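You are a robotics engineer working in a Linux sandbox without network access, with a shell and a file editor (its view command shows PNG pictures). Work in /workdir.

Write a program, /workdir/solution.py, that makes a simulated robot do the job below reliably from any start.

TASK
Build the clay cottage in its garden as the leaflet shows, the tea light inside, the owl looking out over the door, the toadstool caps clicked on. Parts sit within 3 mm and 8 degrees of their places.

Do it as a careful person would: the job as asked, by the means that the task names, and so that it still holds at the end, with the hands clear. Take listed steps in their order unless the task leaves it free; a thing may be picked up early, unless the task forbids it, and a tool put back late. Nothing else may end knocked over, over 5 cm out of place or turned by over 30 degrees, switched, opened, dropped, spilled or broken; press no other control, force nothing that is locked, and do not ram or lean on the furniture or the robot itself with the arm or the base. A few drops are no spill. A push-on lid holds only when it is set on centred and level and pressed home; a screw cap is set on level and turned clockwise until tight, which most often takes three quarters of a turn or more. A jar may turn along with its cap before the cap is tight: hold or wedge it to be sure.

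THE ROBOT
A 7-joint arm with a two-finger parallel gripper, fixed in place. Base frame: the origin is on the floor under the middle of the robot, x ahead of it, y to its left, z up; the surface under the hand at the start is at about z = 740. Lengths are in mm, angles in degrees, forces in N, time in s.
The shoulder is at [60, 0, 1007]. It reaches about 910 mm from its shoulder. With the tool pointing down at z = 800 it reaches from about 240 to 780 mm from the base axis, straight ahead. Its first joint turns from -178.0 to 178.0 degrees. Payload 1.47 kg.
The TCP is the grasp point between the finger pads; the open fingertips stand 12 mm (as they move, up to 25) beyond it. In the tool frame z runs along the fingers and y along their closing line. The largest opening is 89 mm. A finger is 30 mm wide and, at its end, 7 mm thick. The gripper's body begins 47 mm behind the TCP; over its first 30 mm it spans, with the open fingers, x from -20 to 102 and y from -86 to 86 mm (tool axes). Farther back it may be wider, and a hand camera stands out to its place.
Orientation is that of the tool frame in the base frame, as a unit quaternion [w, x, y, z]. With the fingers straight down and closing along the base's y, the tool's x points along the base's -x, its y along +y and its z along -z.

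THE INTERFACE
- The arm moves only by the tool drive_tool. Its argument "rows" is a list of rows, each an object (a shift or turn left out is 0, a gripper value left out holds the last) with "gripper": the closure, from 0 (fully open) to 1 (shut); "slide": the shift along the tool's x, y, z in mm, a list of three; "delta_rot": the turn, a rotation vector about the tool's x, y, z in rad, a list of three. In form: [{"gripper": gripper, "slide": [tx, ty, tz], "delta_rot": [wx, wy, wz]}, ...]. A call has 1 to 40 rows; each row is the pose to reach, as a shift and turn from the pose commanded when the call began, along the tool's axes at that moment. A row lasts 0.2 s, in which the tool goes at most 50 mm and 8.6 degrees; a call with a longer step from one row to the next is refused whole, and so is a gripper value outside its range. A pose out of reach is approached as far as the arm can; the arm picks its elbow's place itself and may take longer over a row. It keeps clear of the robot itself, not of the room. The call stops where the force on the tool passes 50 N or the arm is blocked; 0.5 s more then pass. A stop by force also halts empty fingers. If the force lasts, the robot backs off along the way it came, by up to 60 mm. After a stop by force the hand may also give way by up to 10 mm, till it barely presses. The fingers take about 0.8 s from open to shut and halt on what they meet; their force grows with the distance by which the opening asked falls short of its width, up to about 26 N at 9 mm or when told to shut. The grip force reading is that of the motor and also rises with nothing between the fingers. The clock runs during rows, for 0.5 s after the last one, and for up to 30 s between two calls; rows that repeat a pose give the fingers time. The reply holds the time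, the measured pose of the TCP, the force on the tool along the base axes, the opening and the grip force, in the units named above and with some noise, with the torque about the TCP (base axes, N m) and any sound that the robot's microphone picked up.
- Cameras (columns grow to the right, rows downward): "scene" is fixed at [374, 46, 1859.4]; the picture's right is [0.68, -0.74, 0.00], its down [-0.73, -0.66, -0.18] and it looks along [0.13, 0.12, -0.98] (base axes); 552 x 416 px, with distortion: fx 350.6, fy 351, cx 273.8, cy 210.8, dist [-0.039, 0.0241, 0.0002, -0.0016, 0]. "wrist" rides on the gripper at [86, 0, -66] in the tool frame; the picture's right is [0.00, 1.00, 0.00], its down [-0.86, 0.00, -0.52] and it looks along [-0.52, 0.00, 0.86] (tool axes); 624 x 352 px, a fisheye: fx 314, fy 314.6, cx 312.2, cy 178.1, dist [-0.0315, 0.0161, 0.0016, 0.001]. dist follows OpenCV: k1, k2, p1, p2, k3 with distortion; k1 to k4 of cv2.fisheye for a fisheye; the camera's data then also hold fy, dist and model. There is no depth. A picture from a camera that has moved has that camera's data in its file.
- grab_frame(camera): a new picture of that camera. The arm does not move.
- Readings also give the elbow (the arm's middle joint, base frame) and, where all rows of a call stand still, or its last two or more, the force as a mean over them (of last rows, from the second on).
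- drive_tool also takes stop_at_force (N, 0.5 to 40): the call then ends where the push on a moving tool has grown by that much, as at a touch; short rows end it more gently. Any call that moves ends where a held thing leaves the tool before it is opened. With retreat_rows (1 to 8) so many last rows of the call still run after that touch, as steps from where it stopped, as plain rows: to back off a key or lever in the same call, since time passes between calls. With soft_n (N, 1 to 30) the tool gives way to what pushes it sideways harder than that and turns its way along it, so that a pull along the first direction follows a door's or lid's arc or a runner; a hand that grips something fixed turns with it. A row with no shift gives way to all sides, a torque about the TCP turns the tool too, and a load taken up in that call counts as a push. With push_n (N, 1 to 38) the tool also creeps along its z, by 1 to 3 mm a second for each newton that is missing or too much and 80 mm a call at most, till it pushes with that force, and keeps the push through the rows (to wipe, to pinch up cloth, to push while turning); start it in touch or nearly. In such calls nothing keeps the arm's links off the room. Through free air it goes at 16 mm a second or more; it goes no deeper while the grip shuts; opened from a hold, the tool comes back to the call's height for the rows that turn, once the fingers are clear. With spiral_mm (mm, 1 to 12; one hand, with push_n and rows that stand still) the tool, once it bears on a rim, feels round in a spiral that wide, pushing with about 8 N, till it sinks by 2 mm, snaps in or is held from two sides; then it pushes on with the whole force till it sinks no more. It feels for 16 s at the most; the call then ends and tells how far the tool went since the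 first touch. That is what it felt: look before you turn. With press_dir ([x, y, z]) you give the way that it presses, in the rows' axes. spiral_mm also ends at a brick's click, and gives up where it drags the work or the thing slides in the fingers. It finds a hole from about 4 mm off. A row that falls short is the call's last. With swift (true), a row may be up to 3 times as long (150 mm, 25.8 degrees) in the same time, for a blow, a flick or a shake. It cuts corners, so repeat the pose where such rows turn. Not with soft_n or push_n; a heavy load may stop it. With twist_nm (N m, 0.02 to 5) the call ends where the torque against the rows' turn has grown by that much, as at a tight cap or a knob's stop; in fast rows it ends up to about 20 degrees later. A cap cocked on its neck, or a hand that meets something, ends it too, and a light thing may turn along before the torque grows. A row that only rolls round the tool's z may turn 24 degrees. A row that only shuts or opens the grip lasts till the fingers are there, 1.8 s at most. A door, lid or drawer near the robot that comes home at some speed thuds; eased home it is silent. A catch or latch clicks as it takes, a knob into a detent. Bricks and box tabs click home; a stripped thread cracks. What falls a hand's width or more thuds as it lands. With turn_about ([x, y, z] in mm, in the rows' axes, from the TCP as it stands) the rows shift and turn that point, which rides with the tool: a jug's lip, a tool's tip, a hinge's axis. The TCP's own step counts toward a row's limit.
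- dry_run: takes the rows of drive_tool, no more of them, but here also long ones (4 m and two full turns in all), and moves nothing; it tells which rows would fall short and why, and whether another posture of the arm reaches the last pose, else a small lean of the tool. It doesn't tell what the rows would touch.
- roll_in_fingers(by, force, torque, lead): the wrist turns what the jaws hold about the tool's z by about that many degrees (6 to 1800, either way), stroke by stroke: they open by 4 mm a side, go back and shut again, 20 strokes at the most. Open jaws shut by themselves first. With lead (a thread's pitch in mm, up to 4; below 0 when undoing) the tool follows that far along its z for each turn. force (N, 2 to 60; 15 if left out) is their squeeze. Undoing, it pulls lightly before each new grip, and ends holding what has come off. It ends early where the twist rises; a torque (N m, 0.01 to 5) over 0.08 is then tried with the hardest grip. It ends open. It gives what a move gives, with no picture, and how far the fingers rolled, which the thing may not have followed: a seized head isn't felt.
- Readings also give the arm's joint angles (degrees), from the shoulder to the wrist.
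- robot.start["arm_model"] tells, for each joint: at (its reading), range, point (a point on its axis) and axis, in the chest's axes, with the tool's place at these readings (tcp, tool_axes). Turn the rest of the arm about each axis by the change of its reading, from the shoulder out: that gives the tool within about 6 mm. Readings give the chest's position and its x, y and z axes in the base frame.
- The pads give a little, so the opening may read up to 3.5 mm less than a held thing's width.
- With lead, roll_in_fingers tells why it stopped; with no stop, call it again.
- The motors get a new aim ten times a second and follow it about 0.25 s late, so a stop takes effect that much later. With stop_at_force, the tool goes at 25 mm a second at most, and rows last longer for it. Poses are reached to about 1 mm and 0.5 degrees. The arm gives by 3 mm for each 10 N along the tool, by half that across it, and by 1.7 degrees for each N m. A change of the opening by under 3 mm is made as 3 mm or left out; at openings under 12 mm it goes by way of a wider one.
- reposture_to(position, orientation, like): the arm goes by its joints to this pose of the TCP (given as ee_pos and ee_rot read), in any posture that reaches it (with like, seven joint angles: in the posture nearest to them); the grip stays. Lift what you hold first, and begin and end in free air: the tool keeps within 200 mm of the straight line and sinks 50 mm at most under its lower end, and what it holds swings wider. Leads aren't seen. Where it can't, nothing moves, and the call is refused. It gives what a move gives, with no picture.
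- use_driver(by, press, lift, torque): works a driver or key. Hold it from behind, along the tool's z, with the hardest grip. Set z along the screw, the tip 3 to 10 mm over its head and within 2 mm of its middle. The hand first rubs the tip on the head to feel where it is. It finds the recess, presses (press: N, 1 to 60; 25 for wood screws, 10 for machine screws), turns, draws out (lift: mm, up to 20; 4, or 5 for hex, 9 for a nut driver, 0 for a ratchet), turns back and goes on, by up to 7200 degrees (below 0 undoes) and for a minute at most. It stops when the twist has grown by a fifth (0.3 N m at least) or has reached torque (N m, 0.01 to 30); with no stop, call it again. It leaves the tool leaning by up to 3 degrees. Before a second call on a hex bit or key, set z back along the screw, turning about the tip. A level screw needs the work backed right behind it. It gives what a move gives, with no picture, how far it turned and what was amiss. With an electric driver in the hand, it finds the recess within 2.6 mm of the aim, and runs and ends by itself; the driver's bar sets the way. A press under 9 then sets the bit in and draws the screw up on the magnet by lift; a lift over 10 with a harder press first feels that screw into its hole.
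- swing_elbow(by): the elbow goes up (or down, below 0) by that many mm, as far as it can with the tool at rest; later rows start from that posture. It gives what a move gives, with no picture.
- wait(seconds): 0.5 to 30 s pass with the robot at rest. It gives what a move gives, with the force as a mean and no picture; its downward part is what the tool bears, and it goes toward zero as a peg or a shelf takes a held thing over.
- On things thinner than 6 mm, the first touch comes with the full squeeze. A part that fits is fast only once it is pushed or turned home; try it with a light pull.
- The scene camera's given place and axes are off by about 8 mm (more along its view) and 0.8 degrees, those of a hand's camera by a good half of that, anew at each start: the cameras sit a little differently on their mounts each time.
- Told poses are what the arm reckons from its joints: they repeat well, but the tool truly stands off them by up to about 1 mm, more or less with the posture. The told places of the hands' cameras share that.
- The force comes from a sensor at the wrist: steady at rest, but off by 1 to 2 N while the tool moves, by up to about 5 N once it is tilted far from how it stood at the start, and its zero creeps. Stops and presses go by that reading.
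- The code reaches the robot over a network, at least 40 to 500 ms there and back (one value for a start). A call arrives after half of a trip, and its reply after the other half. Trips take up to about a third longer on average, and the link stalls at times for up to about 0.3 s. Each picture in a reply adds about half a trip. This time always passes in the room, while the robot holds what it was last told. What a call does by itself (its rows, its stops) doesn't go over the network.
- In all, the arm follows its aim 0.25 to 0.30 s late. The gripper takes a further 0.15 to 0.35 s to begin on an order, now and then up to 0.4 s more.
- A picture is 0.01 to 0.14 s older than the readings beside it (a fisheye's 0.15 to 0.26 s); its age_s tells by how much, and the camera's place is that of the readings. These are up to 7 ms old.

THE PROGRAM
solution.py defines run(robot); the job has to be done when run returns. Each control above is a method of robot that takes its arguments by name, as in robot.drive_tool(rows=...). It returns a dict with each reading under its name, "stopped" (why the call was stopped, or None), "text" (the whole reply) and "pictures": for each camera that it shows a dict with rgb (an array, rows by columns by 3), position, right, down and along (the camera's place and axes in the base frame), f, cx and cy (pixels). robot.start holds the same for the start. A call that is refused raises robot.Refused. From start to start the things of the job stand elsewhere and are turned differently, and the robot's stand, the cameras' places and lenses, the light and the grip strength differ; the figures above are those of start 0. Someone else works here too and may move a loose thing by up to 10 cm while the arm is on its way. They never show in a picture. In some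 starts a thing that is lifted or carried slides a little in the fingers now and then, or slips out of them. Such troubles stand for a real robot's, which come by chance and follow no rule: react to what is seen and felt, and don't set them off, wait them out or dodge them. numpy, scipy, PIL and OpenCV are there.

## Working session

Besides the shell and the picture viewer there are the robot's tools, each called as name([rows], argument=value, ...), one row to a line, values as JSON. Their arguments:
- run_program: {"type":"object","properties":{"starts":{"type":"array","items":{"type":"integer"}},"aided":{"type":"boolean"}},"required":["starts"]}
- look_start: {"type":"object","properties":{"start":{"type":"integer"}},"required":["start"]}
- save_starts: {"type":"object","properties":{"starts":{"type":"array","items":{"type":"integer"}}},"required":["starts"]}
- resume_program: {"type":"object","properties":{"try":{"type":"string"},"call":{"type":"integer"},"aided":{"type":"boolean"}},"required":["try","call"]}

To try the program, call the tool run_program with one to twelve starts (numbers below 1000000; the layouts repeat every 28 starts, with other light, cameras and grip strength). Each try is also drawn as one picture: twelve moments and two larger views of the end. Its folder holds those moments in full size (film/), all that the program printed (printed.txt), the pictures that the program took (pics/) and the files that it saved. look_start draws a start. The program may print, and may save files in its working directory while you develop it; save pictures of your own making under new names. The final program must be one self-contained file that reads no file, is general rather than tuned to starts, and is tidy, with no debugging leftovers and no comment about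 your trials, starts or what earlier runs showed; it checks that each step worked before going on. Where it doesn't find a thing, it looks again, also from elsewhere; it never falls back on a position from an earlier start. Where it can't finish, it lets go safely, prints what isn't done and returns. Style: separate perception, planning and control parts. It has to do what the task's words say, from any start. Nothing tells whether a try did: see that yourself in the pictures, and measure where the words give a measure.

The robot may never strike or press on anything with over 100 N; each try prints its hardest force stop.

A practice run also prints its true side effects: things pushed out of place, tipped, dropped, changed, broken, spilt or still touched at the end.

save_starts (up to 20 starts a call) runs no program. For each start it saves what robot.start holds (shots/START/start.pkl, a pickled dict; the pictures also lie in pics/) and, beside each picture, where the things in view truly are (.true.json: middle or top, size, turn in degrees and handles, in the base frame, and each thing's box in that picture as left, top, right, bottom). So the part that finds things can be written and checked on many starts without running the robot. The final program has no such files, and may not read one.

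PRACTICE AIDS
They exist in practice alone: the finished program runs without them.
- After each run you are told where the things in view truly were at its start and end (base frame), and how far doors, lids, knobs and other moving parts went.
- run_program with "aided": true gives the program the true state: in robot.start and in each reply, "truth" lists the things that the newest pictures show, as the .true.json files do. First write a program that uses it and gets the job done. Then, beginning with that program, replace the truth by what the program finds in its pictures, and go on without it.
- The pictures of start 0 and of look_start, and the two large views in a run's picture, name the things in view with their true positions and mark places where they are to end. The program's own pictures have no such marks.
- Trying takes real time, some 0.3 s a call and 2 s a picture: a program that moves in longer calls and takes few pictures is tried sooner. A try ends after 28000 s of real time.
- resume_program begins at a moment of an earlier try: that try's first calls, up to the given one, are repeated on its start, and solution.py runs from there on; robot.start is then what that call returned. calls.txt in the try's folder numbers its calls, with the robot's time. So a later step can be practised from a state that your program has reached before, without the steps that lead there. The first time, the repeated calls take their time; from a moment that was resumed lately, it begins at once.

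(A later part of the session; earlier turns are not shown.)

```bash
cd /workdir && cat src/e_planning.py
```

```text
# ======================================================================================
# Planning: the arm's reach, room for the hand, grips and routes.
# ======================================================================================

SHOULDER = np.array([60.0, 0.0, 1007.0])
UPPER_ARM, FOREARM, WRIST_LENGTH, WRIST_OFFSET = 297.7, 351.2, 246.8, 76.0
LEAST_STRETCH, FULL_STRETCH, COLUMN_RADIUS = 160.0, 642.0, 100.0
TOOL_DOWN = turn(y=180)
HOVER, OVERTRAVEL, CRUISING_HEIGHT, TURN_PER_ROW, STAGING_COST = 18.0, 6.0, 130.0, 7.5, 5.0
PRESS_DEPTH, PRESS_SLANT, SHARP_SWERVE = 40.0, 0.2, 35.0


class Posture:
    """How the arm stands for each of some tool poses, with its elbow up."""

    def __init__(self, poses):
        tcp, sideways, axis = poses[:, :3, 3] - SHOULDER, poses[:, :3, 0], poses[:, :3, 2]
        outward = unit(tcp - (tcp * axis).sum(1, keepdims=True) * axis)
        wrist = tcp - WRIST_LENGTH * axis - WRIST_OFFSET * outward
        stretch = np.linalg.norm(wrist, axis=1, keepdims=True)
        along = (UPPER_ARM ** 2 + stretch ** 2 - FOREARM ** 2) / (2 * stretch)
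        upward = unit((0, 0, 1) - wrist * wrist[:, 2:] / stretch ** 2)
        elbow = wrist * along / stretch + upward * np.sqrt(np.maximum(UPPER_ARM ** 2 - along ** 2, 0))
        self.links = SHOULDER + np.stack([elbow + share * (wrist - elbow) for share in np.linspace(0, 1, 6)], 1)
        self.twist = np.degrees(np.arctan2((np.cross(outward, sideways) * axis).sum(1), (outward * sideways).sum(1)))
        self.stretch = stretch[:, 0]
        self.reserve = np.minimum(FULL_STRETCH - self.stretch, np.hypot(*wrist[:, :2].T) - LEAST_STRETCH)


def fingertip(opening):
    """How far the fingertips stand beyond the TCP."""
    return np.sqrt(55 ** 2 - (opening / 2 - 9) ** 2) - 29.9


def finger_solids(opening):
    """Each finger is a pad, a rib and two links, given here outwards from the pad's face and back from its tip."""
    knuckle = 54 - 0.14 * opening
    linkage = [(0, 39), (13.5, 39), (28, 53), (knuckle, 60), (knuckle, 73), (knuckle - 10, 95), (0, 95)]
    solids = [box(32, (0, 7.5), (0, 45)), box(20, (0, 13.5), (10, 45)), box(34, (0, 15), (38, 80)),
              slab(linkage, (-10, 10))[:, (1, 0, 2)]]
    return [(solid + (0, opening / 2, -fingertip(opening))) * (1, side, -1) for solid in solids for side in (-1, 1)]


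def surface(corners, spacing):
    """Points all over a convex solid."""
    points = [corners]
    for triangle in corners[ConvexHull(corners).simplices]:
        count = int(2 * np.linalg.norm(np.ptp(triangle, axis=0)) / spacing) + 1
        shares = np.array([(i, j, count - i - j) for i in range(count + 1) for j in range(count + 1 - i)])
        points.append(shares @ triangle / count)
    points = np.vstack(points)
    outermost = points[np.argsort(-np.linalg.norm(points - corners.mean(0), axis=1))]
    return outermost[np.unique(np.floor(outermost / spacing), axis=0, return_index=True)[1]]


@functools.lru_cache
def housing_points():
    """The gripper's body, its camera, its connector, its flange and the wrist."""
    solids = [np.vstack([box(42, 90, (-47, -46)), box(44, 100, (-60, -55)), box(60, 100, (-110, -100))]),
              box((20, 114), 76, (-100, -44)), box((-56, 0), 39, (-138, -80)),
              lathe([(78, -165), (78, -105)]), lathe([(102, -290), (102, -160)])]
    return np.vstack([surface(solid, 10) for solid in solids])


@functools.lru_cache
def hand_points(opening):
    """Points all over the hand, in the tool frame."""
    return np.vstack([surface(solid, 6) for solid in finger_solids(opening)] + [housing_points()])


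class Terrain:
    """The heights of the bodies on the table. What clears it also clears it from any higher place."""

    MARGINS = (1, 3, 6, 12)
    LINK_RADIUS = 64

    def __init__(self, bodies):
        patches = [body.relief for body in bodies] or [(np.zeros(2, int), np.zeros((1, 1), np.float32))]
        self.origin = np.min([corner for corner, _ in patches], 0) - self.LINK_RADIUS
        far = np.max([corner + heights.shape for corner, heights in patches], 0) + self.LINK_RADIUS
        ground = np.zeros(far - self.origin, np.float32)
        for corner, heights in patches:
            x, y = corner - self.origin
            area = ground[x:x + heights.shape[0], y:y + heights.shape[1]]
            np.maximum(area, heights, out=area)
        self.layers = np.stack([self._widen(ground, margin, cv2.MORPH_ELLIPSE) for margin in self.MARGINS], -1)
        self.link_layer = self._widen(ground, self.LINK_RADIUS, cv2.MORPH_RECT)

    @staticmethod
    def _widen(ground, margin, outline):
        cells = 2 * int(np.ceil(margin / CELL)) + 1
        widened = cv2.dilate(ground, cv2.getStructuringElement(outline, (cells, cells)))
        return widened + margin * (widened > TABLE_Z + PLATE_TOP + 1)

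    def _cells(self, points):
        cells = np.rint(points[..., :2] / CELL).astype(int) - self.origin
        return tuple(np.clip(cells[..., i], 0, self.link_layer.shape[i] - 1) for i in (0, 1))

    def room(self, poses, points):
        """For each pose, the widest margin by which points that ride with it clear the bodies; 0 if by none."""
        result = []
        for pose in poses:
            world = apply(pose, points)
            clear = (world[:, 2:] >= self.layers[self._cells(world)]).all(0)
            free = world[:, 2].min() > TABLE_Z + 0.5 and np.hypot(*(world - SHOULDER)[:, :2].T).min() > COLUMN_RADIUS
            result.append(max(np.array(self.MARGINS) * clear) * free)
        return np.array(result)

    def admits(self, posture, slack=0):
        """For each pose of a posture, whether the arm reaches it with its forearm clear."""
        floor = np.maximum(self.link_layer[self._cells(posture.links)], TABLE_Z + self.LINK_RADIUS)
        return (posture.reserve > -slack) & (posture.links[..., 2] >= floor).all(1)


def pose_costs(poses, lift, terrain, points, most_lean=MOST_LEAN):
    """How awkward it is to bring the hand straight down by lift to each pose; infinite where it can't be done."""
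    poses = np.asarray(poses)
    below, above = Posture(poses), Posture(raised(poses, lift))
    steep = poses[:, 2, 2] < -np.cos(np.radians(most_lean))
    able = np.flatnonzero(steep & terrain.admits(below) & (above.reserve > 0))
    room, twist = terrain.room(poses[able], points), np.abs(below.twist[able])
    costs = np.full(len(poses), np.inf)
    costs[able] = (np.where(room > 0, 12 / np.maximum(room, 1) - 1, np.inf)
                   + np.maximum(20 - above.reserve[able], 0) / 8 + np.maximum(twist - 155, 0) / 8 + twist / 400)
    return costs


@dataclass
class Grip:
    """A way to hold a part: the tool's pose in the part's frame, the width there, and what speaks against it."""
    tool: np.ndarray
    width: float
    depth: float
    most_lean: float
    cost: float

    def opening(self, gap):
        return min(self.width + 2 * gap, FULL_OPENING)


def grips_for(shape, holds):
    """The fingers come from above, or lean about their closing line with a corner of the pad leading."""
    grips = []
    for hold in holds:
        for frame, heading, offset, lean in itertools.product(hold.frames, hold.headings, hold.offsets, hold.leans):
            sine, cosine = abs(np.sin(np.radians(lean))), np.cos(np.radians(lean))
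            from_side = min(16, hold.span / 4 / max(sine, 1e-6))
            from_tip = (hold.span / 2 - from_side * sine) / cosine
            aside = np.sign(lean) * (16 - from_side)
            tool = (frame @ turn(z=heading) @ shift(offset, 0, hold.lowest + hold.span / 2) @ turn(y=lean) @ TOOL_DOWN
                    @ shift(x=aside, z=from_tip - fingertip(hold.width)))
            on_pads = abs(offset - aside) < hold.length / 2 + 10 or not offset
            if on_pads and shape.distance(apply(tool, hand_points(hold.width + 4))).min() > 0:
                cost = hold.cost + abs(lean) / 8 + abs(offset) / 8
                grips.append(Grip(tool, hold.width, shape.high[2] - frame[2, 3] - hold.lowest, hold.most_lean, cost))
    return sorted(grips, key=lambda grip: grip.cost)


@functools.lru_cache
def grips_of(name, by_edges):
    return grips_for(SHAPES[name], HOLDS[name] + (EDGE_HOLDS[name] if by_edges else []))


@dataclass
class Transfer:
    """A grip, the part's poses where it is taken and where it is set down, and how far the closing pads tip it over."""
    grip: Grip
    source: np.ndarray
    target: np.ndarray
    tip: float
    opening: float
    cost: float

    def tool_at(self, pose):
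        return pose @ turn(x=self.tip) @ self.grip.tool


def alike(name, pose):
    """The poses in which a part looks as it does in this one."""
    return [pose @ turn(z=angle) for angle in range(0, 360, SYMMETRY[name])]


def plan_transfer(part, targets, depth, terrain, tips=(0,), by_edges=False):
    """The least awkward way to bring a part down by depth into one of the target poses, or None."""
    return choose_transfer(part, grips_of(part.name, by_edges), alike(part.name, part.pose),
                           [pose for target in targets for pose in alike(part.name, target)], depth, terrain, tips)


def choose_transfer(part, grips, sources, targets, depth, terrain, tips=(0,)):
    best = None
    for tip, grip in itertools.product(tips, grips):
        cost = grip.cost + abs(tip)
        if best and cost >= best.cost:
            continue
        aslant = abs(np.sin(np.radians(tip))) * part.shape.high[2] + abs((part.pose @ grip.tool)[2, 1]) * grip.depth
        opening = grip.opening(TAKING_GAP + aslant)
        taking = pose_costs([pose @ turn(x=tip) @ grip.tool for pose in sources], grip.depth, terrain,
                            hand_points(opening), grip.most_lean)
        if np.isfinite(taking.min()):
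            setting = pose_costs([pose @ grip.tool for pose in targets], depth + HOVER, terrain,
                                 hand_points(grip.opening(RELEASE_GAP)), grip.most_lean)
            cost += taking.min() + setting.min()
            if cost < (best.cost if best else np.inf):
                best = Transfer(grip, sources[taking.argmin()], targets[setting.argmin()], tip, opening, cost)
    return best


def plan_staging(part, places, target, depth, terrain, tips):
    """The first half of a transfer by way of a free place on the table, with the cost of both halves; or None."""
    for x, y, _ in places:
        poses = [on_table(x, y, yaw) for yaw in range(0, SYMMETRY[part.name], 30)]
        first = plan_transfer(part, poses, 0, terrain, tips, part.toppled)
        second = first and plan_transfer(part.at(first.target), [target], depth, terrain)
        if second:
            first.cost += second.cost + STAGING_COST
            return first
    return None


def plan_laying(part, places, target, depth, terrain):
    """The first of three transfers, which lays a toppled slab flat with its top towards the shoulder; or None."""
    for place in places:
        flat = (on_table(*place[:2], azimuth_of(place) - 90) @ turn(x=90)
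                @ shift(0, -part.shape.low[1], -part.shape.middle[2]))
        first = plan_transfer(part, [flat], 0, terrain, by_edges=True)
        rest = first and plan_staging(part.at(first.target), places, target, depth, terrain, (0,))
        if rest:
            first.cost += rest.cost + STAGING_COST
            return first
    return None


class Righting:
    """Plans the transfers that bring a tumbled part back on its foot, at any of some free places on the table."""

    def __init__(self, part, places, terrain):
        self.part, self.places, self.terrain = part, places, terrain
        self.tumble, self.tilt = TUMBLES[part.name], tilt_of(part.pose)
        self.roll = roll_of(part.pose) if self.tilt < 165 else 0
        self.sources = [part.pose] if self.tilt < 165 else alike(part.name, part.pose)
        self.grips = grips_for(part.shape, self.tumble.holds(self.tilt, self.roll))

    def next_transfer(self, plate):
        """If the hand can't turn the part far enough in one grip, it is readied for a second one; or None."""
        return self.standing() or self.propping(plate) or self.laying()

    def standing(self):
        """The part is let go on its foot or its rim, or just above, so that it comes to stand."""
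        for gap, share in itertools.product((0, 4, 8), (0, 0.3, 0.6, 0.8, 1)):
            transfer = self._onto_table(share * self.tumble.tipping, gap, range(0, 360, 30))
            if transfer:
                transfer.target = raised(transfer.target, OVERTRAVEL * bool(gap))
                return transfer
        return None

    def propping(self, plate):
        """A cone or dome is stood on its rim, with its top a hair from a side of the plate."""
        on_rim = self.part.shape.resting(90, self.roll)
        points = apply(on_rim, self.part.shape.points)
        gap = points[points[:, 2] < PLATE_TOP, 0].max() + 1
        for side in range(4) if self.part.name in TAPERED else ():
            middle = plate.pose @ turn(z=90 * side) @ shift(-plate.shape.high[side % 2] - gap)
            transfer = self._to([middle @ shift(y=along) @ on_rim for along in (-50, -25, 0, 25, 50)])
            if transfer and Righting(self.part.at(transfer.target), self.places, self.terrain).standing():
                return transfer
        return None

    def laying(self):
        """The part is laid down with its top towards the shoulder."""
        return next(filter(None, (self._onto_table(tilt, 0, (150, 180, 210)) for tilt in self.tumble.tilts)), None)

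    def _onto_table(self, tilt, gap, turns):
        pose = raised(self.part.shape.resting(tilt, self.roll), gap)
        return self._to([on_table(*place[:2], azimuth_of(place) + angle) @ pose
                         for place in self.places for angle in turns])

    def _to(self, targets):
        return choose_transfer(self.part, self.grips, self.sources, targets, 0, self.terrain) if targets else None


def plan_press(part, terrain):
    """The tool's pose with its shut fingertips on top of a part, or None."""
    top = part.pose @ shift(z=part.shape.high[2])
    options = list(itertools.product(range(0, 360, 15), (0, 8, -8, 16, -16)))
    poses = [top @ turn(z=heading) @ turn(y=lean) @ TOOL_DOWN @ shift(z=-fingertip(0)) for heading, lean in options]
    costs = pose_costs(poses, HOVER, terrain, hand_points(0)) + [abs(lean) / 2 for _, lean in options]
    return poses[costs.argmin()] if np.isfinite(costs.min()) else None


def press_stroke(tool):
    """The rows of a press. They slant towards the shoulder, since the arm gives outwards under an upward push."""
    way = PRESS_SLANT * unit((SHOULDER - tool[:3, 3]) * (1, 1, 0)) - (0, 0, 1)
    return [shift(*way * depth) @ tool for depth in np.linspace(-4, PRESS_DEPTH, 36)]


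def azimuth_of(point):
    return np.degrees(np.arctan2(*(point - SHOULDER)[1::-1]))


def from_polar(azimuth, radius, z, lean_x, lean_y, twist):
    """A tool pose from its place about the shoulder, its lean there, and its twist."""
    return (shift(*SHOULDER[:2]) @ turn(z=azimuth) @ shift(radius, 0, z) @ turn(lean_x, lean_y) @ turn(x=180)
            @ turn(z=twist))


def to_polar(pose, wrist_angle):
    """The numbers for from_polar; the twist is counted on the same side of the wrist's stop as wrist_angle."""
    azimuth = azimuth_of(pose[:3, 3])
    local = turn(z=-azimuth) @ shift(*-SHOULDER[:2]) @ pose
    lean = unit(np.cross((0, 0, -1), local[:3, 2])) * (180 - tilt_of(local))
    twist = yaw_of(turn(x=180) @ turn(*-lean) @ local)
    return np.array([azimuth, local[0, 3], local[2, 3], *lean[:2], wrist_angle + wrap(twist - wrist_angle)])


def within_reach(pose):
    """The pose, drawn in towards the shoulder if the arm is too short for it."""
    inward = unit((SHOULDER - pose[:3, 3]) * (1, 1, 0))
    for _ in range(6):
        pose = shift(*inward * max(Posture(pose[None]).stretch[0] - FULL_STRETCH, 0)) @ pose
    return pose


def rise(pose, top):
    """The way straight up from a pose, as far as the arm's length allows."""
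    heights = np.linspace(0, top - pose[2, 3], int((top - pose[2, 3]) / 15) + 2)[1:]
    return [pose] + [within_reach(raised(pose, height)) for height in heights]


def swing(first, last, detour):
    """Poses between two polar places, drawn in by a detour half way.

    From one strong lean to another the hand goes by way of the upright, or the wrist would flip over.
    """
    change = np.abs(last - first)
    shares = np.linspace(0, 1, int(max(change * (1, 0.1, 0.1, 0.5, 0.5, 0.25)) + detour / 5) + 2)[:, None]
    places = first + shares * (last - first) - np.sin(np.pi * shares) * (0, detour, 0, 0, 0, 0)
    if np.hypot(*change[3:5]) > SHARP_SWERVE:
        places[:, 3:5] = np.where(shares < 0.5, first[3:5], last[3:5]) * np.abs(1 - 2 * shares)
    return np.array([within_reach(from_polar(*place)) for place in places])


def plan_route(start, wrist_angle, goal, terrain, points):
    """Three legs, up, round the shoulder and down, on which points that ride with the tool stay clear; or None."""
    hanging = max(pose[2, 3] - apply(pose, points)[:, 2].min() for pose in (start, goal))
    distance = np.linalg.norm(goal[:2, 3] - start[:2, 3])
    lowest = max(start[2, 3], goal[2, 3], TABLE_Z + hanging + min(distance, CRUISING_HEIGHT))
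    for extra, detour in itertools.product((0, 25, 60, 110, 170, 250), (0, 100, 200)):
        up, down = rise(start, lowest + extra), rise(goal, lowest + extra)[::-1]
        across = swing(to_polar(up[-1], wrist_angle), to_polar(down[0], Posture(goal[None]).twist[0]), detour)
        if terrain.admits(Posture(across), slack=1).all() and terrain.room(across, points).min() >= 12:
            return [up, list(across), down]
    return None


def plan_look(point, distance, like, mount, terrain, points):
    """A tool pose from which the camera sees a point, near to a distance and to the orientation of like; or None."""
    azimuth, options = azimuth_of(point), []
    for yaw, lean, farther, aside in itertools.product(range(-180, 180, 30), (0, 12, 24, 36, -15), (0, 30, 70, 130),
                                                       (4, 14, -4)):
        pose = turn(z=azimuth) @ turn(y=-lean) @ turn(z=yaw - azimuth) @ like
        pose[:3, 3] += point - apply(pose @ mount @ turn(x=aside), (0, 0, distance + farther))
        if (pose @ mount)[2, 2] < -0.45:
            options.append((abs(yaw) / 15 + abs(lean) / 6 + farther / 30 + abs(aside - 4) / 12, pose))
    poses = np.array([pose for _, pose in sorted(options, key=lambda option: option[0])])
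    posture = Posture(poses)
    for pose in poses[terrain.admits(posture) & (np.abs(posture.twist) < 177)]:
        if terrain.room([pose], points)[0] >= 6:
            return pose
    return None


class Hunt:
    """Where a seat may truly lie beside the place where it was seen. Each miss rules some offsets out."""

    PITCH, PLAY, SPREAD = 0.2, 0.55, 0.9

    def __init__(self, shape):
        self.swing = np.radians(shape.high[0])
        self.offsets = np.mgrid[-14:15, -14:15, -3:4].transpose(1, 2, 3, 0) * (self.PITCH, self.PITCH, 0.25)
        self.belief = (1 + ((self.offsets / (self.SPREAD, self.SPREAD, 0.6)) ** 2).sum(-1)) ** -3

    def likeliest(self):
        chance = ndimage.gaussian_filter(self.belief, (1.6, 1.6, 0.2 / self.swing / 0.25), mode="constant")
        x, y, yaw = self.offsets[np.unravel_index(chance.argmax(), chance.shape)]
        return shift(x, y) @ turn(z=yaw)

    def missed(self, asked, reached):
        """The arm lands a little off the offset asked for, so that one is only made less likely."""
        for offset, share in ((asked, 0.5), (reached, 0.1)):
            x, y, yaw = np.abs(self.offsets - (*offset[:2, 3], yaw_of(offset))).transpose(3, 0, 1, 2)
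            self.belief[(x < self.PLAY) & (y + yaw * self.swing < self.PLAY)] *= share


def timed(path, speed):
    """One pose for each row along a path, with a gentle start and end; speed is in mm a row."""
    steps = [difference(a, b) for a, b in zip(path, path[1:])]
    rows = [max(np.linalg.norm(s[:3]) / speed, np.linalg.norm(s[3:]) / TURN_PER_ROW, 1e-6) for s in steps]
    marks, ramp = np.r_[0, np.cumsum(rows)], 3
    count = int(np.ceil(marks[-1])) + min(ramp, int(3 * marks[-1]))
    pace = np.minimum(np.minimum(np.arange(1, count + 1), np.arange(count, 0, -1)), ramp)
    places = np.interp(np.cumsum(pace) / pace.sum() * marks[-1], marks, np.arange(len(path)))
    indices = np.minimum(places.astype(int), len(steps) - 1)
    return [path[k] @ step(steps[k] * (place - k)) for k, place in zip(indices, places)]
```

```bash
cd /workdir && sed -n 1,400p src/f_control.py
```

```text
# ======================================================================================
# Control: the arm, the camera, and moving about among the things.
# ======================================================================================


class Trouble(Exception):
    """Something did not go as planned."""


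class OutOfReach(Trouble):
    """The arm fell short of a pose."""


class Arm:
    """Moves the tool to poses in the base frame and keeps the latest readings.

    Rows count from the commanded pose, which is never told: it is reckoned here as aim.
    """

    LAG = np.array([0.8, 0.8, 0.8, 0.33, 0.33, 0.33])

    def __init__(self, robot):
        self.robot, self.sounds = robot, ""
        self._read(robot.start)
        self.aim = self.pose

    def _read(self, reply):
        self.pose = shift(*reply["ee_pos"])
        self.pose[:3, :3] = Rotation.from_quat(np.roll(reply["ee_rot"], -1)).as_matrix()
        self.opening, self.joints, self.stopped = reply["opening"], reply["joint angles"], reply["stopped"]
        self.fell_short = "out of reach" in reply["text"]
        self.sounds += reply.get("heard") or ""
        note(reply=reply)

    def _call(self, control, **arguments):
        try:
            self._read(control(**arguments))
        except self.robot.Refused as refusal:
            raise Trouble(f"a move was refused ({refusal})") from None

    def _reckon(self, poses):
        aim = poses[-1]
        if self.stopped:
            aim = min(poses, key=lambda pose: np.linalg.norm(difference(pose, self.pose)))
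            way = unit(poses[-1][:3, 3] - poses[len(poses) // 2 - 1][:3, 3])
            aim = shift(*way * (way @ (self.pose - aim)[:3, 3])) @ aim
        lag = difference(aim, self.pose)
        self.aim = aim @ step(lag - np.clip(lag * (0.9, 0.9, 0.9, 1, 1, 1), -self.LAG, self.LAG))

    def drive(self, poses, opening=None, **options):
        """Runs one row for each pose; tells whether nothing stopped them."""
        for first in range(0, len(poses), 40):
            rows, some = [], poses[first:first + 40]
            for pose in some:
                delta = difference(self.aim, pose)
                rows.append({"slide": delta[:3].tolist(), "delta_rot": np.radians(delta[3:]).tolist()})
                if opening is not None:
                    rows[-1]["gripper"] = float(np.clip(1 - opening / 89, 0, 1))
            self._call(self.robot.drive_tool, rows=rows, **options)
            self._reckon([self.aim] + some)
            if self.stopped:
                return False
            if self.fell_short and np.abs(difference(some[-1], self.pose)).max() > 3:
                raise OutOfReach("the arm fell short")
        return True

    def follow(self, path, speed=40.0, opening=None):
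        poses = timed([self.aim] + list(path), speed)
        if not self.drive(poses + poses[-1:] * 2, opening):
            raise Trouble(f"the arm was stopped ({self.stopped})")

    def lift(self, height, speed):
        self.follow(rise(self.aim, self.aim[2, 3] + height)[1:], speed)

    def sink(self, goal, point, speed, force):
        """Feels its way straight down until a point that rides with the tool is where it would be at goal.

        Tells whether it touched something on the way.
        """
        x, y, z = apply(goal, point) - self.pose[:3, :3] @ point - self.aim[:3, 3]
        heights = np.r_[0, np.linspace(0, z, int(abs(z) / speed) + 2), z]
        return not self.drive([shift(x, y, height) @ self.aim for height in heights], stop_at_force=force)

    def set_opening(self, opening):
        self.drive([self.aim] * 2, opening)

    def reposture(self, pose, joints):
        orientation = np.roll(Rotation.from_matrix(pose[:3, :3]).as_quat(), 1)
        self._call(self.robot.reposture_to, position=pose[:3, 3].tolist(), orientation=orientation.tolist(),
                   like=[float(angle) for angle in joints])
        self._reckon([pose])


class Camera:
    """The camera on the hand, with what has been learnt about its mount and its colours."""

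    def __init__(self, robot, arm):
        self.robot, self.arm = robot, arm
        self.mount = inverse(arm.pose) @ View(robot.start["pictures"]["wrist"]).told
        self.correction, self.table = np.eye(4), tone_of(TABLE_COLOUR)

    def view(self):
        view = View(self.robot.grab_frame(camera="wrist")["pictures"]["wrist"], self.correction)
        self.arm.pose = view.told @ inverse(self.mount)
        fingers = Shape(*[(part, HOLE) for part in finger_solids(self.arm.opening)], spacing=50)
        view.hand = [Body("fingers", fingers, self.arm.pose)]
        return view

    def maps(self, views):
        return [ColourMap(view, self.table) for view in views]


class World:
    """What stands on the table, as far as it is known, which seats have their parts, and where parts were lost."""

    def __init__(self):
        self.standing, self.seated, self.lost = [], {}, []

    def bodies(self, *apart):
        return [body for thing in self.standing for body in thing.with_riders() if body not in apart]

    def named(self, name):
        return next((body for body in self.bodies() if body.name == name), None)

    def loose(self, name):
        return [body for body in self.bodies(*self.seated.values()) if body.name == name]

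    def missing(self, name):
        return sum(seat.name == name and seat not in self.seated for seat in SEATS) - len(self.loose(name))

    def support(self, part):
        """The body on which a part stands; None for the table."""
        return next((body for body in self.bodies() if part in body.riders), None)

    def add(self, part, support=None):
        (support.riders if support else self.standing).append(part)

    def remove(self, part):
        support = self.support(part)
        (support.riders if support else self.standing).remove(part)

    def seat(self, seat, part):
        self.add(part, self.named(seat.host))
        self.seated[seat] = part

    def lose(self, part):
        self.remove(part)
        self.lost.append(part)

    def terrain(self, *apart):
        return Terrain(self.bodies(*apart))


class Pilot:
    """Brings the hand, and the body that it holds in the tool frame, from place to place without a touch."""

    REST_RADIUS, REST_HEIGHT, MOST_WINDING = 400.0, 1110.0, 35.0

    def __init__(self, arm, camera, world):
        self.arm, self.camera, self.world = arm, camera, world
        self.held = None

    def _points(self, opening):
        points = hand_points(round(max(self.arm.opening, opening or 0)))
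        return np.vstack([points, apply(self.held.pose, self.held.shape.points)]) if self.held else points

    def _fly(self, goal, opening):
        legs = plan_route(self.arm.aim, self.arm.joints[6], goal, self.world.terrain(), self._points(opening))
        if legs is None:
            raise Trouble("there is no clear way")
        for leg, new_opening in zip(legs, (None, opening, opening)):
            if np.abs(difference(leg[0], leg[-1])).max() > 0.5 or len(leg) > 2:
                self.arm.follow(leg[1:], opening=new_opening)

    def travel(self, goal, opening=None):
        try:
            self._fly(goal, opening)
        except OutOfReach:
            self.rest()
            self._fly(goal, opening)

    def rest(self):
        """Goes up and back from the work, into a plain posture."""
        with contextlib.suppress(OutOfReach):
            self.arm.lift(max(self.REST_HEIGHT - self.arm.aim[2, 3], 1), 40.0)
        azimuth, twist = azimuth_of(self.arm.aim[:3, 3]), np.clip(self.arm.joints[6], -120, 120)
        self.arm.reposture(from_polar(azimuth, self.REST_RADIUS, self.REST_HEIGHT, 0, 0, twist),
                           [azimuth, 0, 0, 100, 0, 80, twist])

    def unwind(self):
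        """The arm's spare joint winds up as it works, and would bring the others to their stops."""
        if abs(self.arm.joints[2]) > self.MOST_WINDING:
            self.rest()

    def look_at(self, point, distance, like=None, opening=None):
        like = self.arm.aim if like is None else like
        pose = plan_look(point, distance, like, self.camera.mount, self.world.terrain(), self._points(opening))
        if pose is None:
            raise Trouble("there is no place to look from")
        self.travel(pose, opening)
        return self.camera.view()


# ======================================================================================
# Control: looking for things, and keeping the world up to date.
# ======================================================================================


class Scout:
    """Decides where to look, and enters what it sees in the world."""

    # A sweep looks straight down from an outer and an inner ring: the tool's radius and its azimuths.
    RINGS = ((590, range(90, -61, -30)), (420, range(-45, 91, 45)))
    SWEEP_HEIGHT, SWEEP_LEAN, SWEEP_OFFSETS = 1130, -31, (0, -15, 10)
    LIKELY, FOUND, SURE, SEEN = 0.3, 0.48, 0.58, 0.35

    def __init__(self, pilot):
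        self.pilot, self.arm, self.camera, self.world = pilot, pilot.arm, pilot.camera, pilot.world
        self.views, self.offsets = [], itertools.cycle(self.SWEEP_OFFSETS)

    def sweep(self):
        """Takes views of the whole table, each time from other places than the last."""
        self.views, offset = [], next(self.offsets)
        for radius, azimuths in self.RINGS:
            for azimuth in azimuths:
                pose = from_polar(azimuth + offset, radius, self.SWEEP_HEIGHT, 0, self.SWEEP_LEAN, 0)
                self.pilot.travel(pose, FULL_OPENING)
                self.views.append(self.camera.view())

    def survey(self):
        """Finds the plate, learns the camera's true place from it, and then finds everything else."""
        for _ in self.SWEEP_OFFSETS:
            self.sweep()
            found = search(new_body("plate"), self.camera.maps(self.views), [], most=2)
            note("plate", [round(float(s.score), 2) for s in found])
            if found and found[0].score > self.LIKELY:
                break
        else:
            raise Trouble("the garden plate is not to be found")
        plate = found[0].body
        self.world.add(plate)
        self.camera.table = table_tone(self.views, plate)
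        leaflet = search_leaflet(self.camera.maps(self.views), [plate])[0].body
        self.world.add(leaflet)
        self.calibrate(plate)
        leaflet.move_to(search_leaflet(self.camera.maps(self.views), [plate])[0].body.pose)
        self.find_missing()
        for _ in self.SWEEP_OFFSETS[1:]:
            if any(self.world.missing(name) for name in PARTS):
                self.take_stock()

    def calibrate(self, plate):
        views = []
        for twist, lean in ((-130, 0), (-65, -25), (0, 0), (65, -25), (130, 0)):
            like = from_polar(azimuth_of(plate.middle), 0, 0, 0, 0, twist) @ turn(y=-lean)
            views.append(self.pilot.look_at(plate.pose[:3, 3], 270, like))
        self.camera.correction, pose = calibrate_camera(views + self.views, plate)
        plate.move_to(pose)
        note("calibration", difference(np.eye(4), self.camera.correction), pose[:3, 3], yaw_of(pose))

    def find_missing(self):
        maps = self.camera.maps(self.views)
        if not self.world.named("rack"):
            rack = new_body("rack")
            rack.riders = [new_body(name, shift(0, slot * RACK_PITCH, RACK_FLOOR)) for name, slot in RACKED]
            found = search(rack.as_one(), maps, self.world.bodies())
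            note("rack", [round(float(s.score), 2) for s in found])
            if found and found[0].score > self.LIKELY:
                rack.move_to(found[0].body.pose)
                self.world.add(rack)
        doubtful = []
        for name in filter(self.world.missing, PARTS):
            found = search(new_body(name), maps, self.world.bodies())
            note(name, [round(float(s.score), 2) for s in found], found[0].body.pose[:2, 3] if found else "")
            for sighting in found[:self.world.missing(name)]:
                if sighting.score > self.SURE:
                    self.world.add(sighting.body)
                elif sighting.score > self.LIKELY:
                    doubtful.append(sighting.body)
        for body in doubtful:
            self.look_closer(body)

    def finds_fallen(self, lost, maps):
        """Enters a lost part in the world if it is found, however it lies."""
        if lost.name in TUMBLES:
            sighting = search_tumbled(lost.name, maps, self.world.bodies())
            note("TUMBLED", lost.name, round(sighting.score, 2), sighting.body.middle, round(tilt_of(sighting.body.pose)))
            enough = self.SEEN if sighting.score > self.SURE else self.FOUND
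            return sighting.score > self.LIKELY and self.finds_near(sighting.body, enough)
        return lost.name in EDGE_HOLDS and self.finds_toppled(lost, maps)

    def finds_near(self, guess, enough=SEEN):
        """Enters a small part in the world as close views show it to lie, at about where it is guessed to be."""
        self.world.add(guess)
        try:
            maps = self.camera.maps(self.close_ups(guess, TOOL_DOWN, 0))
        finally:
            self.world.remove(guess)
        sighting = search_tumbled(guess.name, maps, self.world.bodies())
        note("NEAR", guess.name, round(sighting.score, 2), sighting.body.middle, round(tilt_of(sighting.body.pose)))
        if sighting.score > enough:
            self.world.add(sighting.body)
        return sighting.score > enough

    def finds_toppled(self, lost, maps):
        fit = search_toppled(lost, maps, self.world.bodies())
        part = lost.at(fit.pose)
        note("TOPPLED", lost.name, round(fit.score, 2), part.middle, round(tilt_of(part.pose)))
        found = fit.score > self.LIKELY and not intrudes(part, self.world.bodies()) and self.measure(part)
        if found:
            self.world.add(part)
        return found

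    def measure(self, part):
        """Corrects all of a part's pose by close views; tells whether they show it."""
        fit = fit_freely(part, list(self.close_ups(part, TOOL_DOWN, 0)), self.world.bodies(part))
        note("measure", part.name, round(fit.score, 2), difference(part.pose, fit.pose))
        part.move_to(fit.pose)
        return fit.score > self.FOUND

    def look_closer(self, body):
        """Enters a body in the world if nearer views bear it out."""
        views = [self.pilot.look_at(body.middle, 260, turn(z=turned) @ self.arm.aim) for turned in (0, 60)]
        sighting = confirm(body, self.camera.maps(views), self.world.bodies())
        note("CLOSER", body.name, round(float(sighting.score), 2))
        if sighting.score > self.FOUND:
            self.world.add(sighting.body)

    def take_stock(self):
        """Looks over the table again: forgets what is gone from its place, and finds it anew."""
        self.sweep()
        maps, world = self.camera.maps(self.views), self.world
        for fixture in filter(None, map(world.named, ("plate", "rack"))):
            self.check_fixture(fixture, maps)
        for part in world.bodies():
            if world.support(part) and world.support(part).name == "rack":
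                self.check_racked(part, maps)
        self.recover(EDGE_HOLDS, maps)
        for part in list(world.standing):
            if part.name in PARTS and not part.toppled and showing(part, maps, world.bodies(part)):
                self.check_loose(part, maps)
        self.recover(TUMBLES, maps)
        self.find_missing()
        for seat, part in list(world.seated.items()):
            if not part.riders and showing(part, maps, world.bodies(part)):
                self.check_seated(seat, maps)

    def recover(self, names, maps):
        """Looks for the lost parts of some kinds."""
        self.world.lost = [part for part in self.world.lost if self.world.missing(part.name)
                           and not (part.name in names and self.finds_fallen(part, maps))]

    def check_fixture(self, fixture, maps):
        whole, others = fixture.as_one(), self.world.bodies(*fixture.with_riders())
        sighting = confirm(whole, maps, others)
        note("stock", fixture.name, round(float(sighting.score), 2))
        if sighting.score < self.FOUND:
            sighting = max([sighting] + search(whole, maps, others), key=lambda sighting: sighting.score)
        if sighting.score > self.FOUND:
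            fixture.move_to(sighting.body.pose)

    def check_loose(self, part, maps):
        sighting = confirm(part, maps, self.world.bodies(part))
        note("stock", part.name, round(float(sighting.score), 2))
        if sighting.score > self.FOUND:
            part.move_to(sighting.body.pose)
        else:
            self.world.lose(part)

    def check_seated(self, seat, maps):
        """A part counts as knocked out of its seat if it can't be made out there, and is found elsewhere."""
        part, others = self.world.seated[seat], self.world.bodies(self.world.seated[seat])
        fit = fit_body([m.view for m in showing(part, maps, others)], part, others, (1, 1, 0.3, 0.5, 0.5, 0.5))
        note("seated", part.name, round(fit.score, 2))
        if fit.score < self.SEEN and not self.shows_seated(part):
            self.world.remove(self.world.seated.pop(seat))
            if not self.finds_fallen(part, maps):
                self.world.seat(seat, part)

    def check_racked(self, part, maps):
        """A slab that falls may leave its neighbours leaning, or knock them out of the rack."""
        fit = fit_in_slot(part, [m.view for m in nearest(part, maps, 4)], self.world.bodies(part))
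        note("racked", part.name, round(fit.score, 2), difference(part.pose, fit.pose))
        if fit.score < self.SEEN:
            self.world.lose(part)
        elif part.at(fit.pose).toppled:
            part.move_to(fit.pose)

    def free_places(self, part):
        """Places near the plate where the table is bare and leaves room for a part and the fingers."""
        plate = self.world.named("plate")
        azimuth = azimuth_of(plate.middle)
        places = np.array([from_polar(azimuth + side, radius, TABLE_Z, 0, 0, 0)[:3, 3]
                           for side in range(-75, 76, 5) for radius in range(380, 621, 30)])
        disc = lathe([(share * min(part.shape.radius + 35, 85), 0) for share in (0.4, 0.8, 1.2, 1.6, 2)])
        bare = table_plan(self.camera.maps(self.views), lambda m: m.bare, places[:, None] + disc).mean(1)
        room = self.world.terrain(part).room([shift(*place) for place in places], disc + (0, 0, 1))
        places = places[(bare > 0.8) & (room >= 12)]
        return places[np.argsort(np.linalg.norm(places - part.middle, axis=1))][:6]
```

```bash
cd /workdir && sed -n 400,770p src/f_control.py
```

```text
        return places[np.argsort(np.linalg.norm(places - part.middle, axis=1))][:6]

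    def fit(self, body, view, sigmas, spans=None):
        return fit_body([view], body, self.world.bodies(body), sigmas, spans)

    def follow_up(self, body, view, reach):
        """Corrects a body's place within reach of where it is thought to be; tells whether the view shows it."""
        turning = 0 if SYMMETRY[body.name] == ROUND else min(8.0, 80 * reach / body.shape.radius)
        fit = self.fit(body, view, (reach, reach, 0.1, 0.02, 0.02, turning), (reach, reach, 0, 0, 0, turning))
        if fit.score > self.SEEN:
            body.move_to(fit.pose)
        return fit.score > self.SEEN

    def close_ups(self, part, like, opening):
        """Views of a part from nearby, from one side after the other."""
        for turned, tilted in ((0, 0), (50, -20), (-50, -20)):
            yield self.pilot.look_at(part.middle, 130 + part.shape.radius, turn(z=turned) @ like @ turn(y=tilted),
                                     max(opening, 50))

    def shows_standing(self, part, view):
        """Corrects the place of a part on the table, or along its slot; tells whether the view shows it."""
        rack = self.world.support(part)
        if not rack:
            return self.follow_up(part, view, 6)
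        if not self.follow_up(rack, view, 5):
            return False
        fit = self.fit(part, view, (3, 0.2, 0.02, 0.02, 0.02, 0.05), (8, 0, 0, 0, 0, 0))
        if fit.score > self.SEEN:
            part.move_to(fit.pose)
        return fit.score > self.SEEN

    def pinpoint(self, part, like, opening):
        """Finds exactly where a part is, or gives it up as lost."""
        rack = self.world.support(part)
        views = self.close_ups(part, turn(z=40) @ like if rack else like, opening)
        if not (self.measure(part) if part.toppled else any(self.shows_standing(part, view) for view in views)):
            self.world.lose(part)
            raise Trouble(f"the {part.name} is not where it was")

    def still_there(self, part):
        return self.fit(part, self.camera.view(), (0.5, 0.5, 0.3, 0.05, 0.05, 0.3)).score > self.SEEN

    def shows_seated(self, part):
        """Whether any of a few close views shows a part in its seat."""
        for view in self.close_ups(part, self.arm.aim, self.arm.opening):
            self.follow_up(self.world.named("plate"), view, 4)
            fit = self.fit(part, view, (0.3, 0.3, 0.02, 0.02, 0.02, 0.2 * (SYMMETRY[part.name] != ROUND)))
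            if fit.score > self.SEEN:
                part.move_to(fit.pose)
                return True
        return False

    def find_heading(self, part):
        """Corrects the heading of a seated part, by the middle one of what a few close views tell."""
        angles = []
        for view in self.close_ups(part, self.arm.aim, self.arm.opening):
            self.follow_up(self.world.named("plate"), view, 4)
            fit = self.fit(part, view, (0.6, 0.6, 0.1, 0.02, 0.02, 10), (0, 0, 0, 0, 0, 12))
            if fit.score > self.SEEN:
                angles.append(wrap(yaw_of(fit.pose) - yaw_of(part.pose)))
        note("HEADING", np.array(angles))
        part.move_to(part.pose @ turn(z=np.median(angles or [0])))

    def shows_stray(self, name):
        """Whether the table shows one more of a kind of part than is known."""
        self.sweep()
        found = search(new_body(name), self.camera.maps(self.views), self.world.bodies())
        return any(sighting.score > self.SURE for sighting in found)


# ======================================================================================
# Control: the work itself.
# ======================================================================================


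@dataclass
class Load:
    """A part in the hand: its grip, where it came from, and the opening at which the fingers met it."""
    part: Body
    grip: Grip
    support: Body
    origin: np.ndarray
    opening: float


class Builder:
    """Puts the kit together, part by part."""

    ATTEMPTS, STAGES, PROBES, PATIENCE, TURNS = 6, 5, 26, 12, 3
    HOME, BESIDE, FLARE, MOST_SLIDE, ASKEW = 2.5, 3.2, 0.04, 13.0, 3.5
    GENTLE, FIRM, PRESSES = 3.0, 9.0, (14, 26, 40)

    def __init__(self, robot):
        self.arm, self.world = Arm(robot), World()
        self.camera = Camera(robot, self.arm)
        self.pilot = Pilot(self.arm, self.camera, self.world)
        self.scout = Scout(self.pilot)
        self.load, self.done = None, []

    def build(self):
        self.scout.survey()
        for seat in SEATS:
            self.fill(seat)
            self.done.append(seat)

    def fill(self, seat):
        for attempt in range(self.ATTEMPTS):
            try:
                if attempt:
                    self.start_over(seat)
                self.bring(seat)
                self.inspect(seat)
                if seat.swivels:
                    self.straighten(seat)
                if seat.clicks:
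                    self.click(self.world.seated[seat])
                return
            except Trouble as trouble:
                print(f"{seat.name}: {trouble}")
                note("TROUBLE", trouble)
        raise Trouble(f"the {seat.name} could not be put in its place")

    def start_over(self, seat):
        """Empties the hand, looks at everything anew, and puts back what has left its seat."""
        self.put_back()
        self.pilot.rest()
        for part in self.world.loose(seat.name):
            if part.name in TUMBLES:
                self.world.lose(part)
        self.scout.take_stock()
        for earlier in self.done:
            if earlier not in self.world.seated:
                self.fill(earlier)

    def bring(self, seat):
        for _ in range(self.STAGES):
            if seat not in self.world.seated:
                self.fetch(seat)
        if seat not in self.world.seated:
            raise Trouble("it cannot be got into a handy position")

    def ways_for(self, part, seat):
        """The transfers that would bring a part nearer to a seat, each with what it ends on; None for the table."""
        host, terrain = self.world.named(seat.host), self.world.terrain(part)
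        if part.toppled and part.name in TUMBLES:
            yield Righting(part, self.scout.free_places(part), terrain).next_transfer(self.world.named("plate")), None
            return
        target, tips = host.pose @ seat.pose, (0, 3, -3, 6, -6) if self.world.support(part) else (0,)
        direct = plan_transfer(part, [target], seat.depth, terrain, tips)
        yield direct, host
        if not direct or direct.cost > 2 * STAGING_COST:
            places = self.scout.free_places(part)
            staged = plan_staging(part, places, target, seat.depth, terrain, tips)
            yield staged or part.toppled and plan_laying(part, places, target, seat.depth, terrain), None

    def fetch(self, seat):
        """Takes a part to its seat or, if no grip suits both ends of that way, to a handier place on the table."""
        parts = self.world.loose(seat.name)
        plans = [(transfer, part, support) for part in parts
                 for transfer, support in self.ways_for(part, seat) if transfer]
        if not plans:
            raise Trouble("there is no way to grip it" if parts else "it is not to be seen")
        transfer, part, support = min(plans, key=lambda plan: plan[0].cost)
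        note("==", part.name, round(transfer.cost, 1), "w", transfer.grip.width, "lean", round(180 - tilt_of(transfer.grip.tool)),
             "tip", transfer.tip, "STAGING" * (support is None), [p[0] and round(float(p[0].cost), 1) for p in plans],
             round(tilt_of(transfer.target)), round(apply(transfer.target, part.shape.corners)[:, 2].min() - 740))
        tumbled = part.toppled and part.name in TUMBLES
        self.pilot.unwind()
        self.take(part, transfer)
        if support:
            self.put(transfer.target, support, seat.depth, seat.ledge)
            part.move_to(support.pose @ seat.pose)
            self.world.seated[seat] = part
        else:
            self.put(transfer.target)
        self.withdraw(transfer.grip)
        if tumbled:
            self.world.lose(part)
            if not self.scout.finds_near(part):
                raise Trouble("it has not stayed where it was set down")

    def take(self, part, transfer):
        grip, support = transfer.grip, self.world.support(part)
        part.move_to(transfer.source)
        for _ in range(2):
            self.scout.pinpoint(part, transfer.tool_at(part.pose), transfer.opening)
            self.approach(part, transfer)
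            if self.scout.still_there(part):
                break
        self.grasp(part, transfer)
        self.world.remove(part)
        astray = difference(self.arm.pose, transfer.tool_at(part.pose)) * (1, 0, 1, 0, 1, 0)
        self.pilot.held = part.at(step(astray) @ inverse(grip.tool))
        self.load = Load(part, grip, support, part.pose, self.arm.opening)
        self.arm.sounds = ""
        self.arm.lift(12, 4.0)
        self.check_hold()

    def approach(self, part, transfer):
        self.pilot.travel(raised(transfer.tool_at(part.pose), transfer.grip.depth + 5), transfer.opening)

    def grasp(self, part, transfer):
        if self.arm.sink(transfer.tool_at(part.pose), np.zeros(3), 3.0, 4):
            raise Trouble("the fingers met something on their way down")
        self.arm.set_opening(transfer.grip.width - SQUEEZE if part.name in TAPERED else 0)
        note("gripped", self.arm.opening, transfer.grip.width, difference(transfer.tool_at(part.pose), self.arm.pose))
        if abs(self.arm.opening - transfer.grip.width) > 3.5:
            self.arm.set_opening(transfer.opening)
            raise Trouble("it is not between the fingers")

    def check_hold(self):
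        if abs(self.arm.opening - self.load.opening) > 3:
            raise Trouble("it has slipped")

    def aim_at(self, support):
        """Looks past the held part at what it is to sit on."""
        view = self.camera.view()
        view.hand.append(self.pilot.held.at(self.arm.pose @ self.pilot.held.pose))
        base = self.world.named("rack" if support.name == "rack" else "plate")
        if not self.scout.follow_up(base, view, 3):
            raise Trouble(f"the {base.name} is not where it was")
        if support is not base:
            self.scout.follow_up(support, view, 1)

    def put(self, target, support=None, depth=0.0, ledge=0.0):
        """Sets the held part down at a pose, on the table or into the guides of a support, and opens the fingers."""
        self.pilot.travel(raised(target, depth + HOVER) @ inverse(self.pilot.held.pose))
        if support:
            relative = inverse(support.pose) @ target
            self.aim_at(support)
            target = support.pose @ relative
            self.insert(target, depth + HOVER, ledge)
        else:
            self.touch_down(target, HOVER)
        self.arm.set_opening(self.load.grip.opening(RELEASE_GAP))
        self.unload(target, support)

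    def unload(self, pose, support):
        self.load.part.move_to(pose)
        self.world.add(self.load.part, support)
        self.load = self.pilot.held = None

    def held_from(self, target):
        """The held part's pose in the frame of a target."""
        return inverse(target) @ self.arm.pose @ self.pilot.held.pose

    def lower(self, target, force):
        """Lowers the held part towards a pose until it bears with a force; gives its height above that pose."""
        held = self.pilot.held
        self.arm.sink(raised(target, -OVERTRAVEL) @ inverse(held.pose), held.pose[:3, 3], 1.0, force)
        self.check_hold()
        note("lower", force, difference(target, self.arm.pose @ held.pose), self.arm.sounds)
        return self.held_from(target)[2, 3]

    def touch_down(self, target, height):
        """Brings the held part to a height above a pose, and lowers it gently from there."""
        start = raised(target, height) @ inverse(self.pilot.held.pose)
        self.arm.follow([raised(self.arm.aim, max(start[2, 3] - self.arm.aim[2, 3] - 3, 0)), start], 3.0)
        return self.lower(target, self.GENTLE)

    def insert(self, target, clear, ledge):
        """Feels for the way in: a part that stays on a rim under a push is lifted and tried a little aside.

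        A part that has slid in the fingers stops short although it is home. So one that stops a little short is
        also set on the ledge beside the seat, which tells how low it hangs. That comes late where it may just stand
        on the rim: a gable that is lifted while it is off its place can draw the door out of its groove.
        """
        hunt, rim, home, gauged = Hunt(self.pilot.held.shape), 0.0, self.HOME, False
        below_rim = min(ledge, PLATE_TOP - GROOVE_FLOOR) - 1.5
        for probe in range(self.PROBES):
            offset = hunt.likeliest()
            note("probe", difference(np.eye(4), offset)[[0, 1, 5]])
            if self.touch_down(target @ offset, clear) < home:
                return
            landing, height = self.held_from(target), self.lower(target @ offset, self.FIRM)
            if height < home:
                return
            if height < rim - 6:
                hunt = Hunt(self.pilot.held.shape)
            rim, clear = height, height + 4
            if height < self.MOST_SLIDE and not gauged and (landing[2, 3] < below_rim or probe >= self.PATIENCE):
                clear, gauged = clear + ledge, True
                beside = target @ shift(y=self.BESIDE + ledge * self.FLARE)
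                home += max(self.touch_down(beside, clear) - ledge, 0)
                note("gauge", round(home - self.HOME, 1), "APPLIED" * bool(home - self.HOME > 2))
            if height > home:
                hunt.missed(offset, landing)
        raise Trouble("it does not go in")

    def withdraw(self, grip):
        self.arm.lift(grip.depth + 5, 8.0)

    def put_back(self):
        """Returns what is in the hand to where it came from, or notes that it was lost under the hand."""
        load = self.load
        if load:
            self.arm.set_opening(0)
            if self.arm.opening > 2.5:
                load.opening = self.arm.opening
                self.put(load.origin, load.support, *[RACK_DEPTH * bool(load.support)] * 2)
                self.withdraw(load.grip)
            else:
                pose = self.arm.pose @ self.pilot.held.pose
                self.unload(raised(pose, load.origin[2, 3] - pose[2, 3]), None)
                self.world.lose(load.part)

    def inspect(self, seat):
        """A part was felt to go home. If it can't be made out there, it must at least be nowhere else."""
        if not self.scout.shows_seated(self.world.seated[seat]):
            note("NOT SEEN SEATED")
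            if self.scout.shows_stray(seat.name):
                self.world.remove(self.world.seated.pop(seat))
                raise Trouble("it has not stayed in its place")

    def straighten(self, seat):
        """Turns a part on its peg until it is seen to face its way."""
        part, host = self.world.seated[seat], self.world.named(seat.host)
        for _ in range(self.TURNS):
            self.scout.find_heading(part)
            error = wrap(yaw_of(part.pose) - yaw_of(host.pose @ seat.pose))
            transfer = plan_transfer(part, [part.pose @ turn(z=-error)], 0, self.world.terrain(part))
            note("STRAIGHTEN", round(error, 1), transfer and transfer.grip.width)
            if abs(error) < self.ASKEW or transfer is None:
                return
            self.approach(part, transfer)
            self.grasp(part, transfer)
            self.arm.follow([transfer.tool_at(transfer.target)], 3.0)
            self.arm.set_opening(transfer.grip.opening(RELEASE_GAP))
            part.move_to(transfer.target)
            self.withdraw(transfer.grip)

    def click(self, part):
        """Presses a cap home with the shut fingertips, harder each time, until it is heard to snap."""
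        tool = plan_press(part, self.world.terrain(part))
        if tool is None:
            raise Trouble("there is no room to press it")
        self.pilot.travel(raised(tool, HOVER), 0)
        stroke = press_stroke(tool)
        for force in self.PRESSES:
            self.arm.follow(stroke[:1], 3.0)
            self.arm.drive(stroke, stop_at_force=force)
            note("press", force, self.arm.sounds, difference(tool, self.arm.pose), self.arm.stopped)
            if "snap" in self.arm.sounds:
                break
        self.arm.follow([raised(tool, HOVER)], 6.0)
        if "snap" not in self.arm.sounds:
            raise Trouble("it does not click")

    def stand_clear(self):
        """Lets go of whatever is still held, as low as it will go, and takes the hand away."""
        with contextlib.suppress(Trouble):
            self.put_back()
        with contextlib.suppress(Trouble):
            if self.load:
                self.arm.sink(raised(self.arm.aim, TABLE_Z - self.arm.aim[2, 3]), np.zeros(3), 3.0, 4)
                self.arm.set_opening(self.load.grip.opening(RELEASE_GAP))
            self.pilot.rest()


def run(robot):
    builder = Builder(robot)
    try:
        builder.build()
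    except Exception as trouble:
        left = ", ".join(seat.name for seat in SEATS if seat not in builder.done or seat not in builder.world.seated)
        print(f"Stopped: {trouble}. Not done: {left}.")
    else:
        print("The cottage and its garden are built.")
    finally:
        builder.stand_clear()
```

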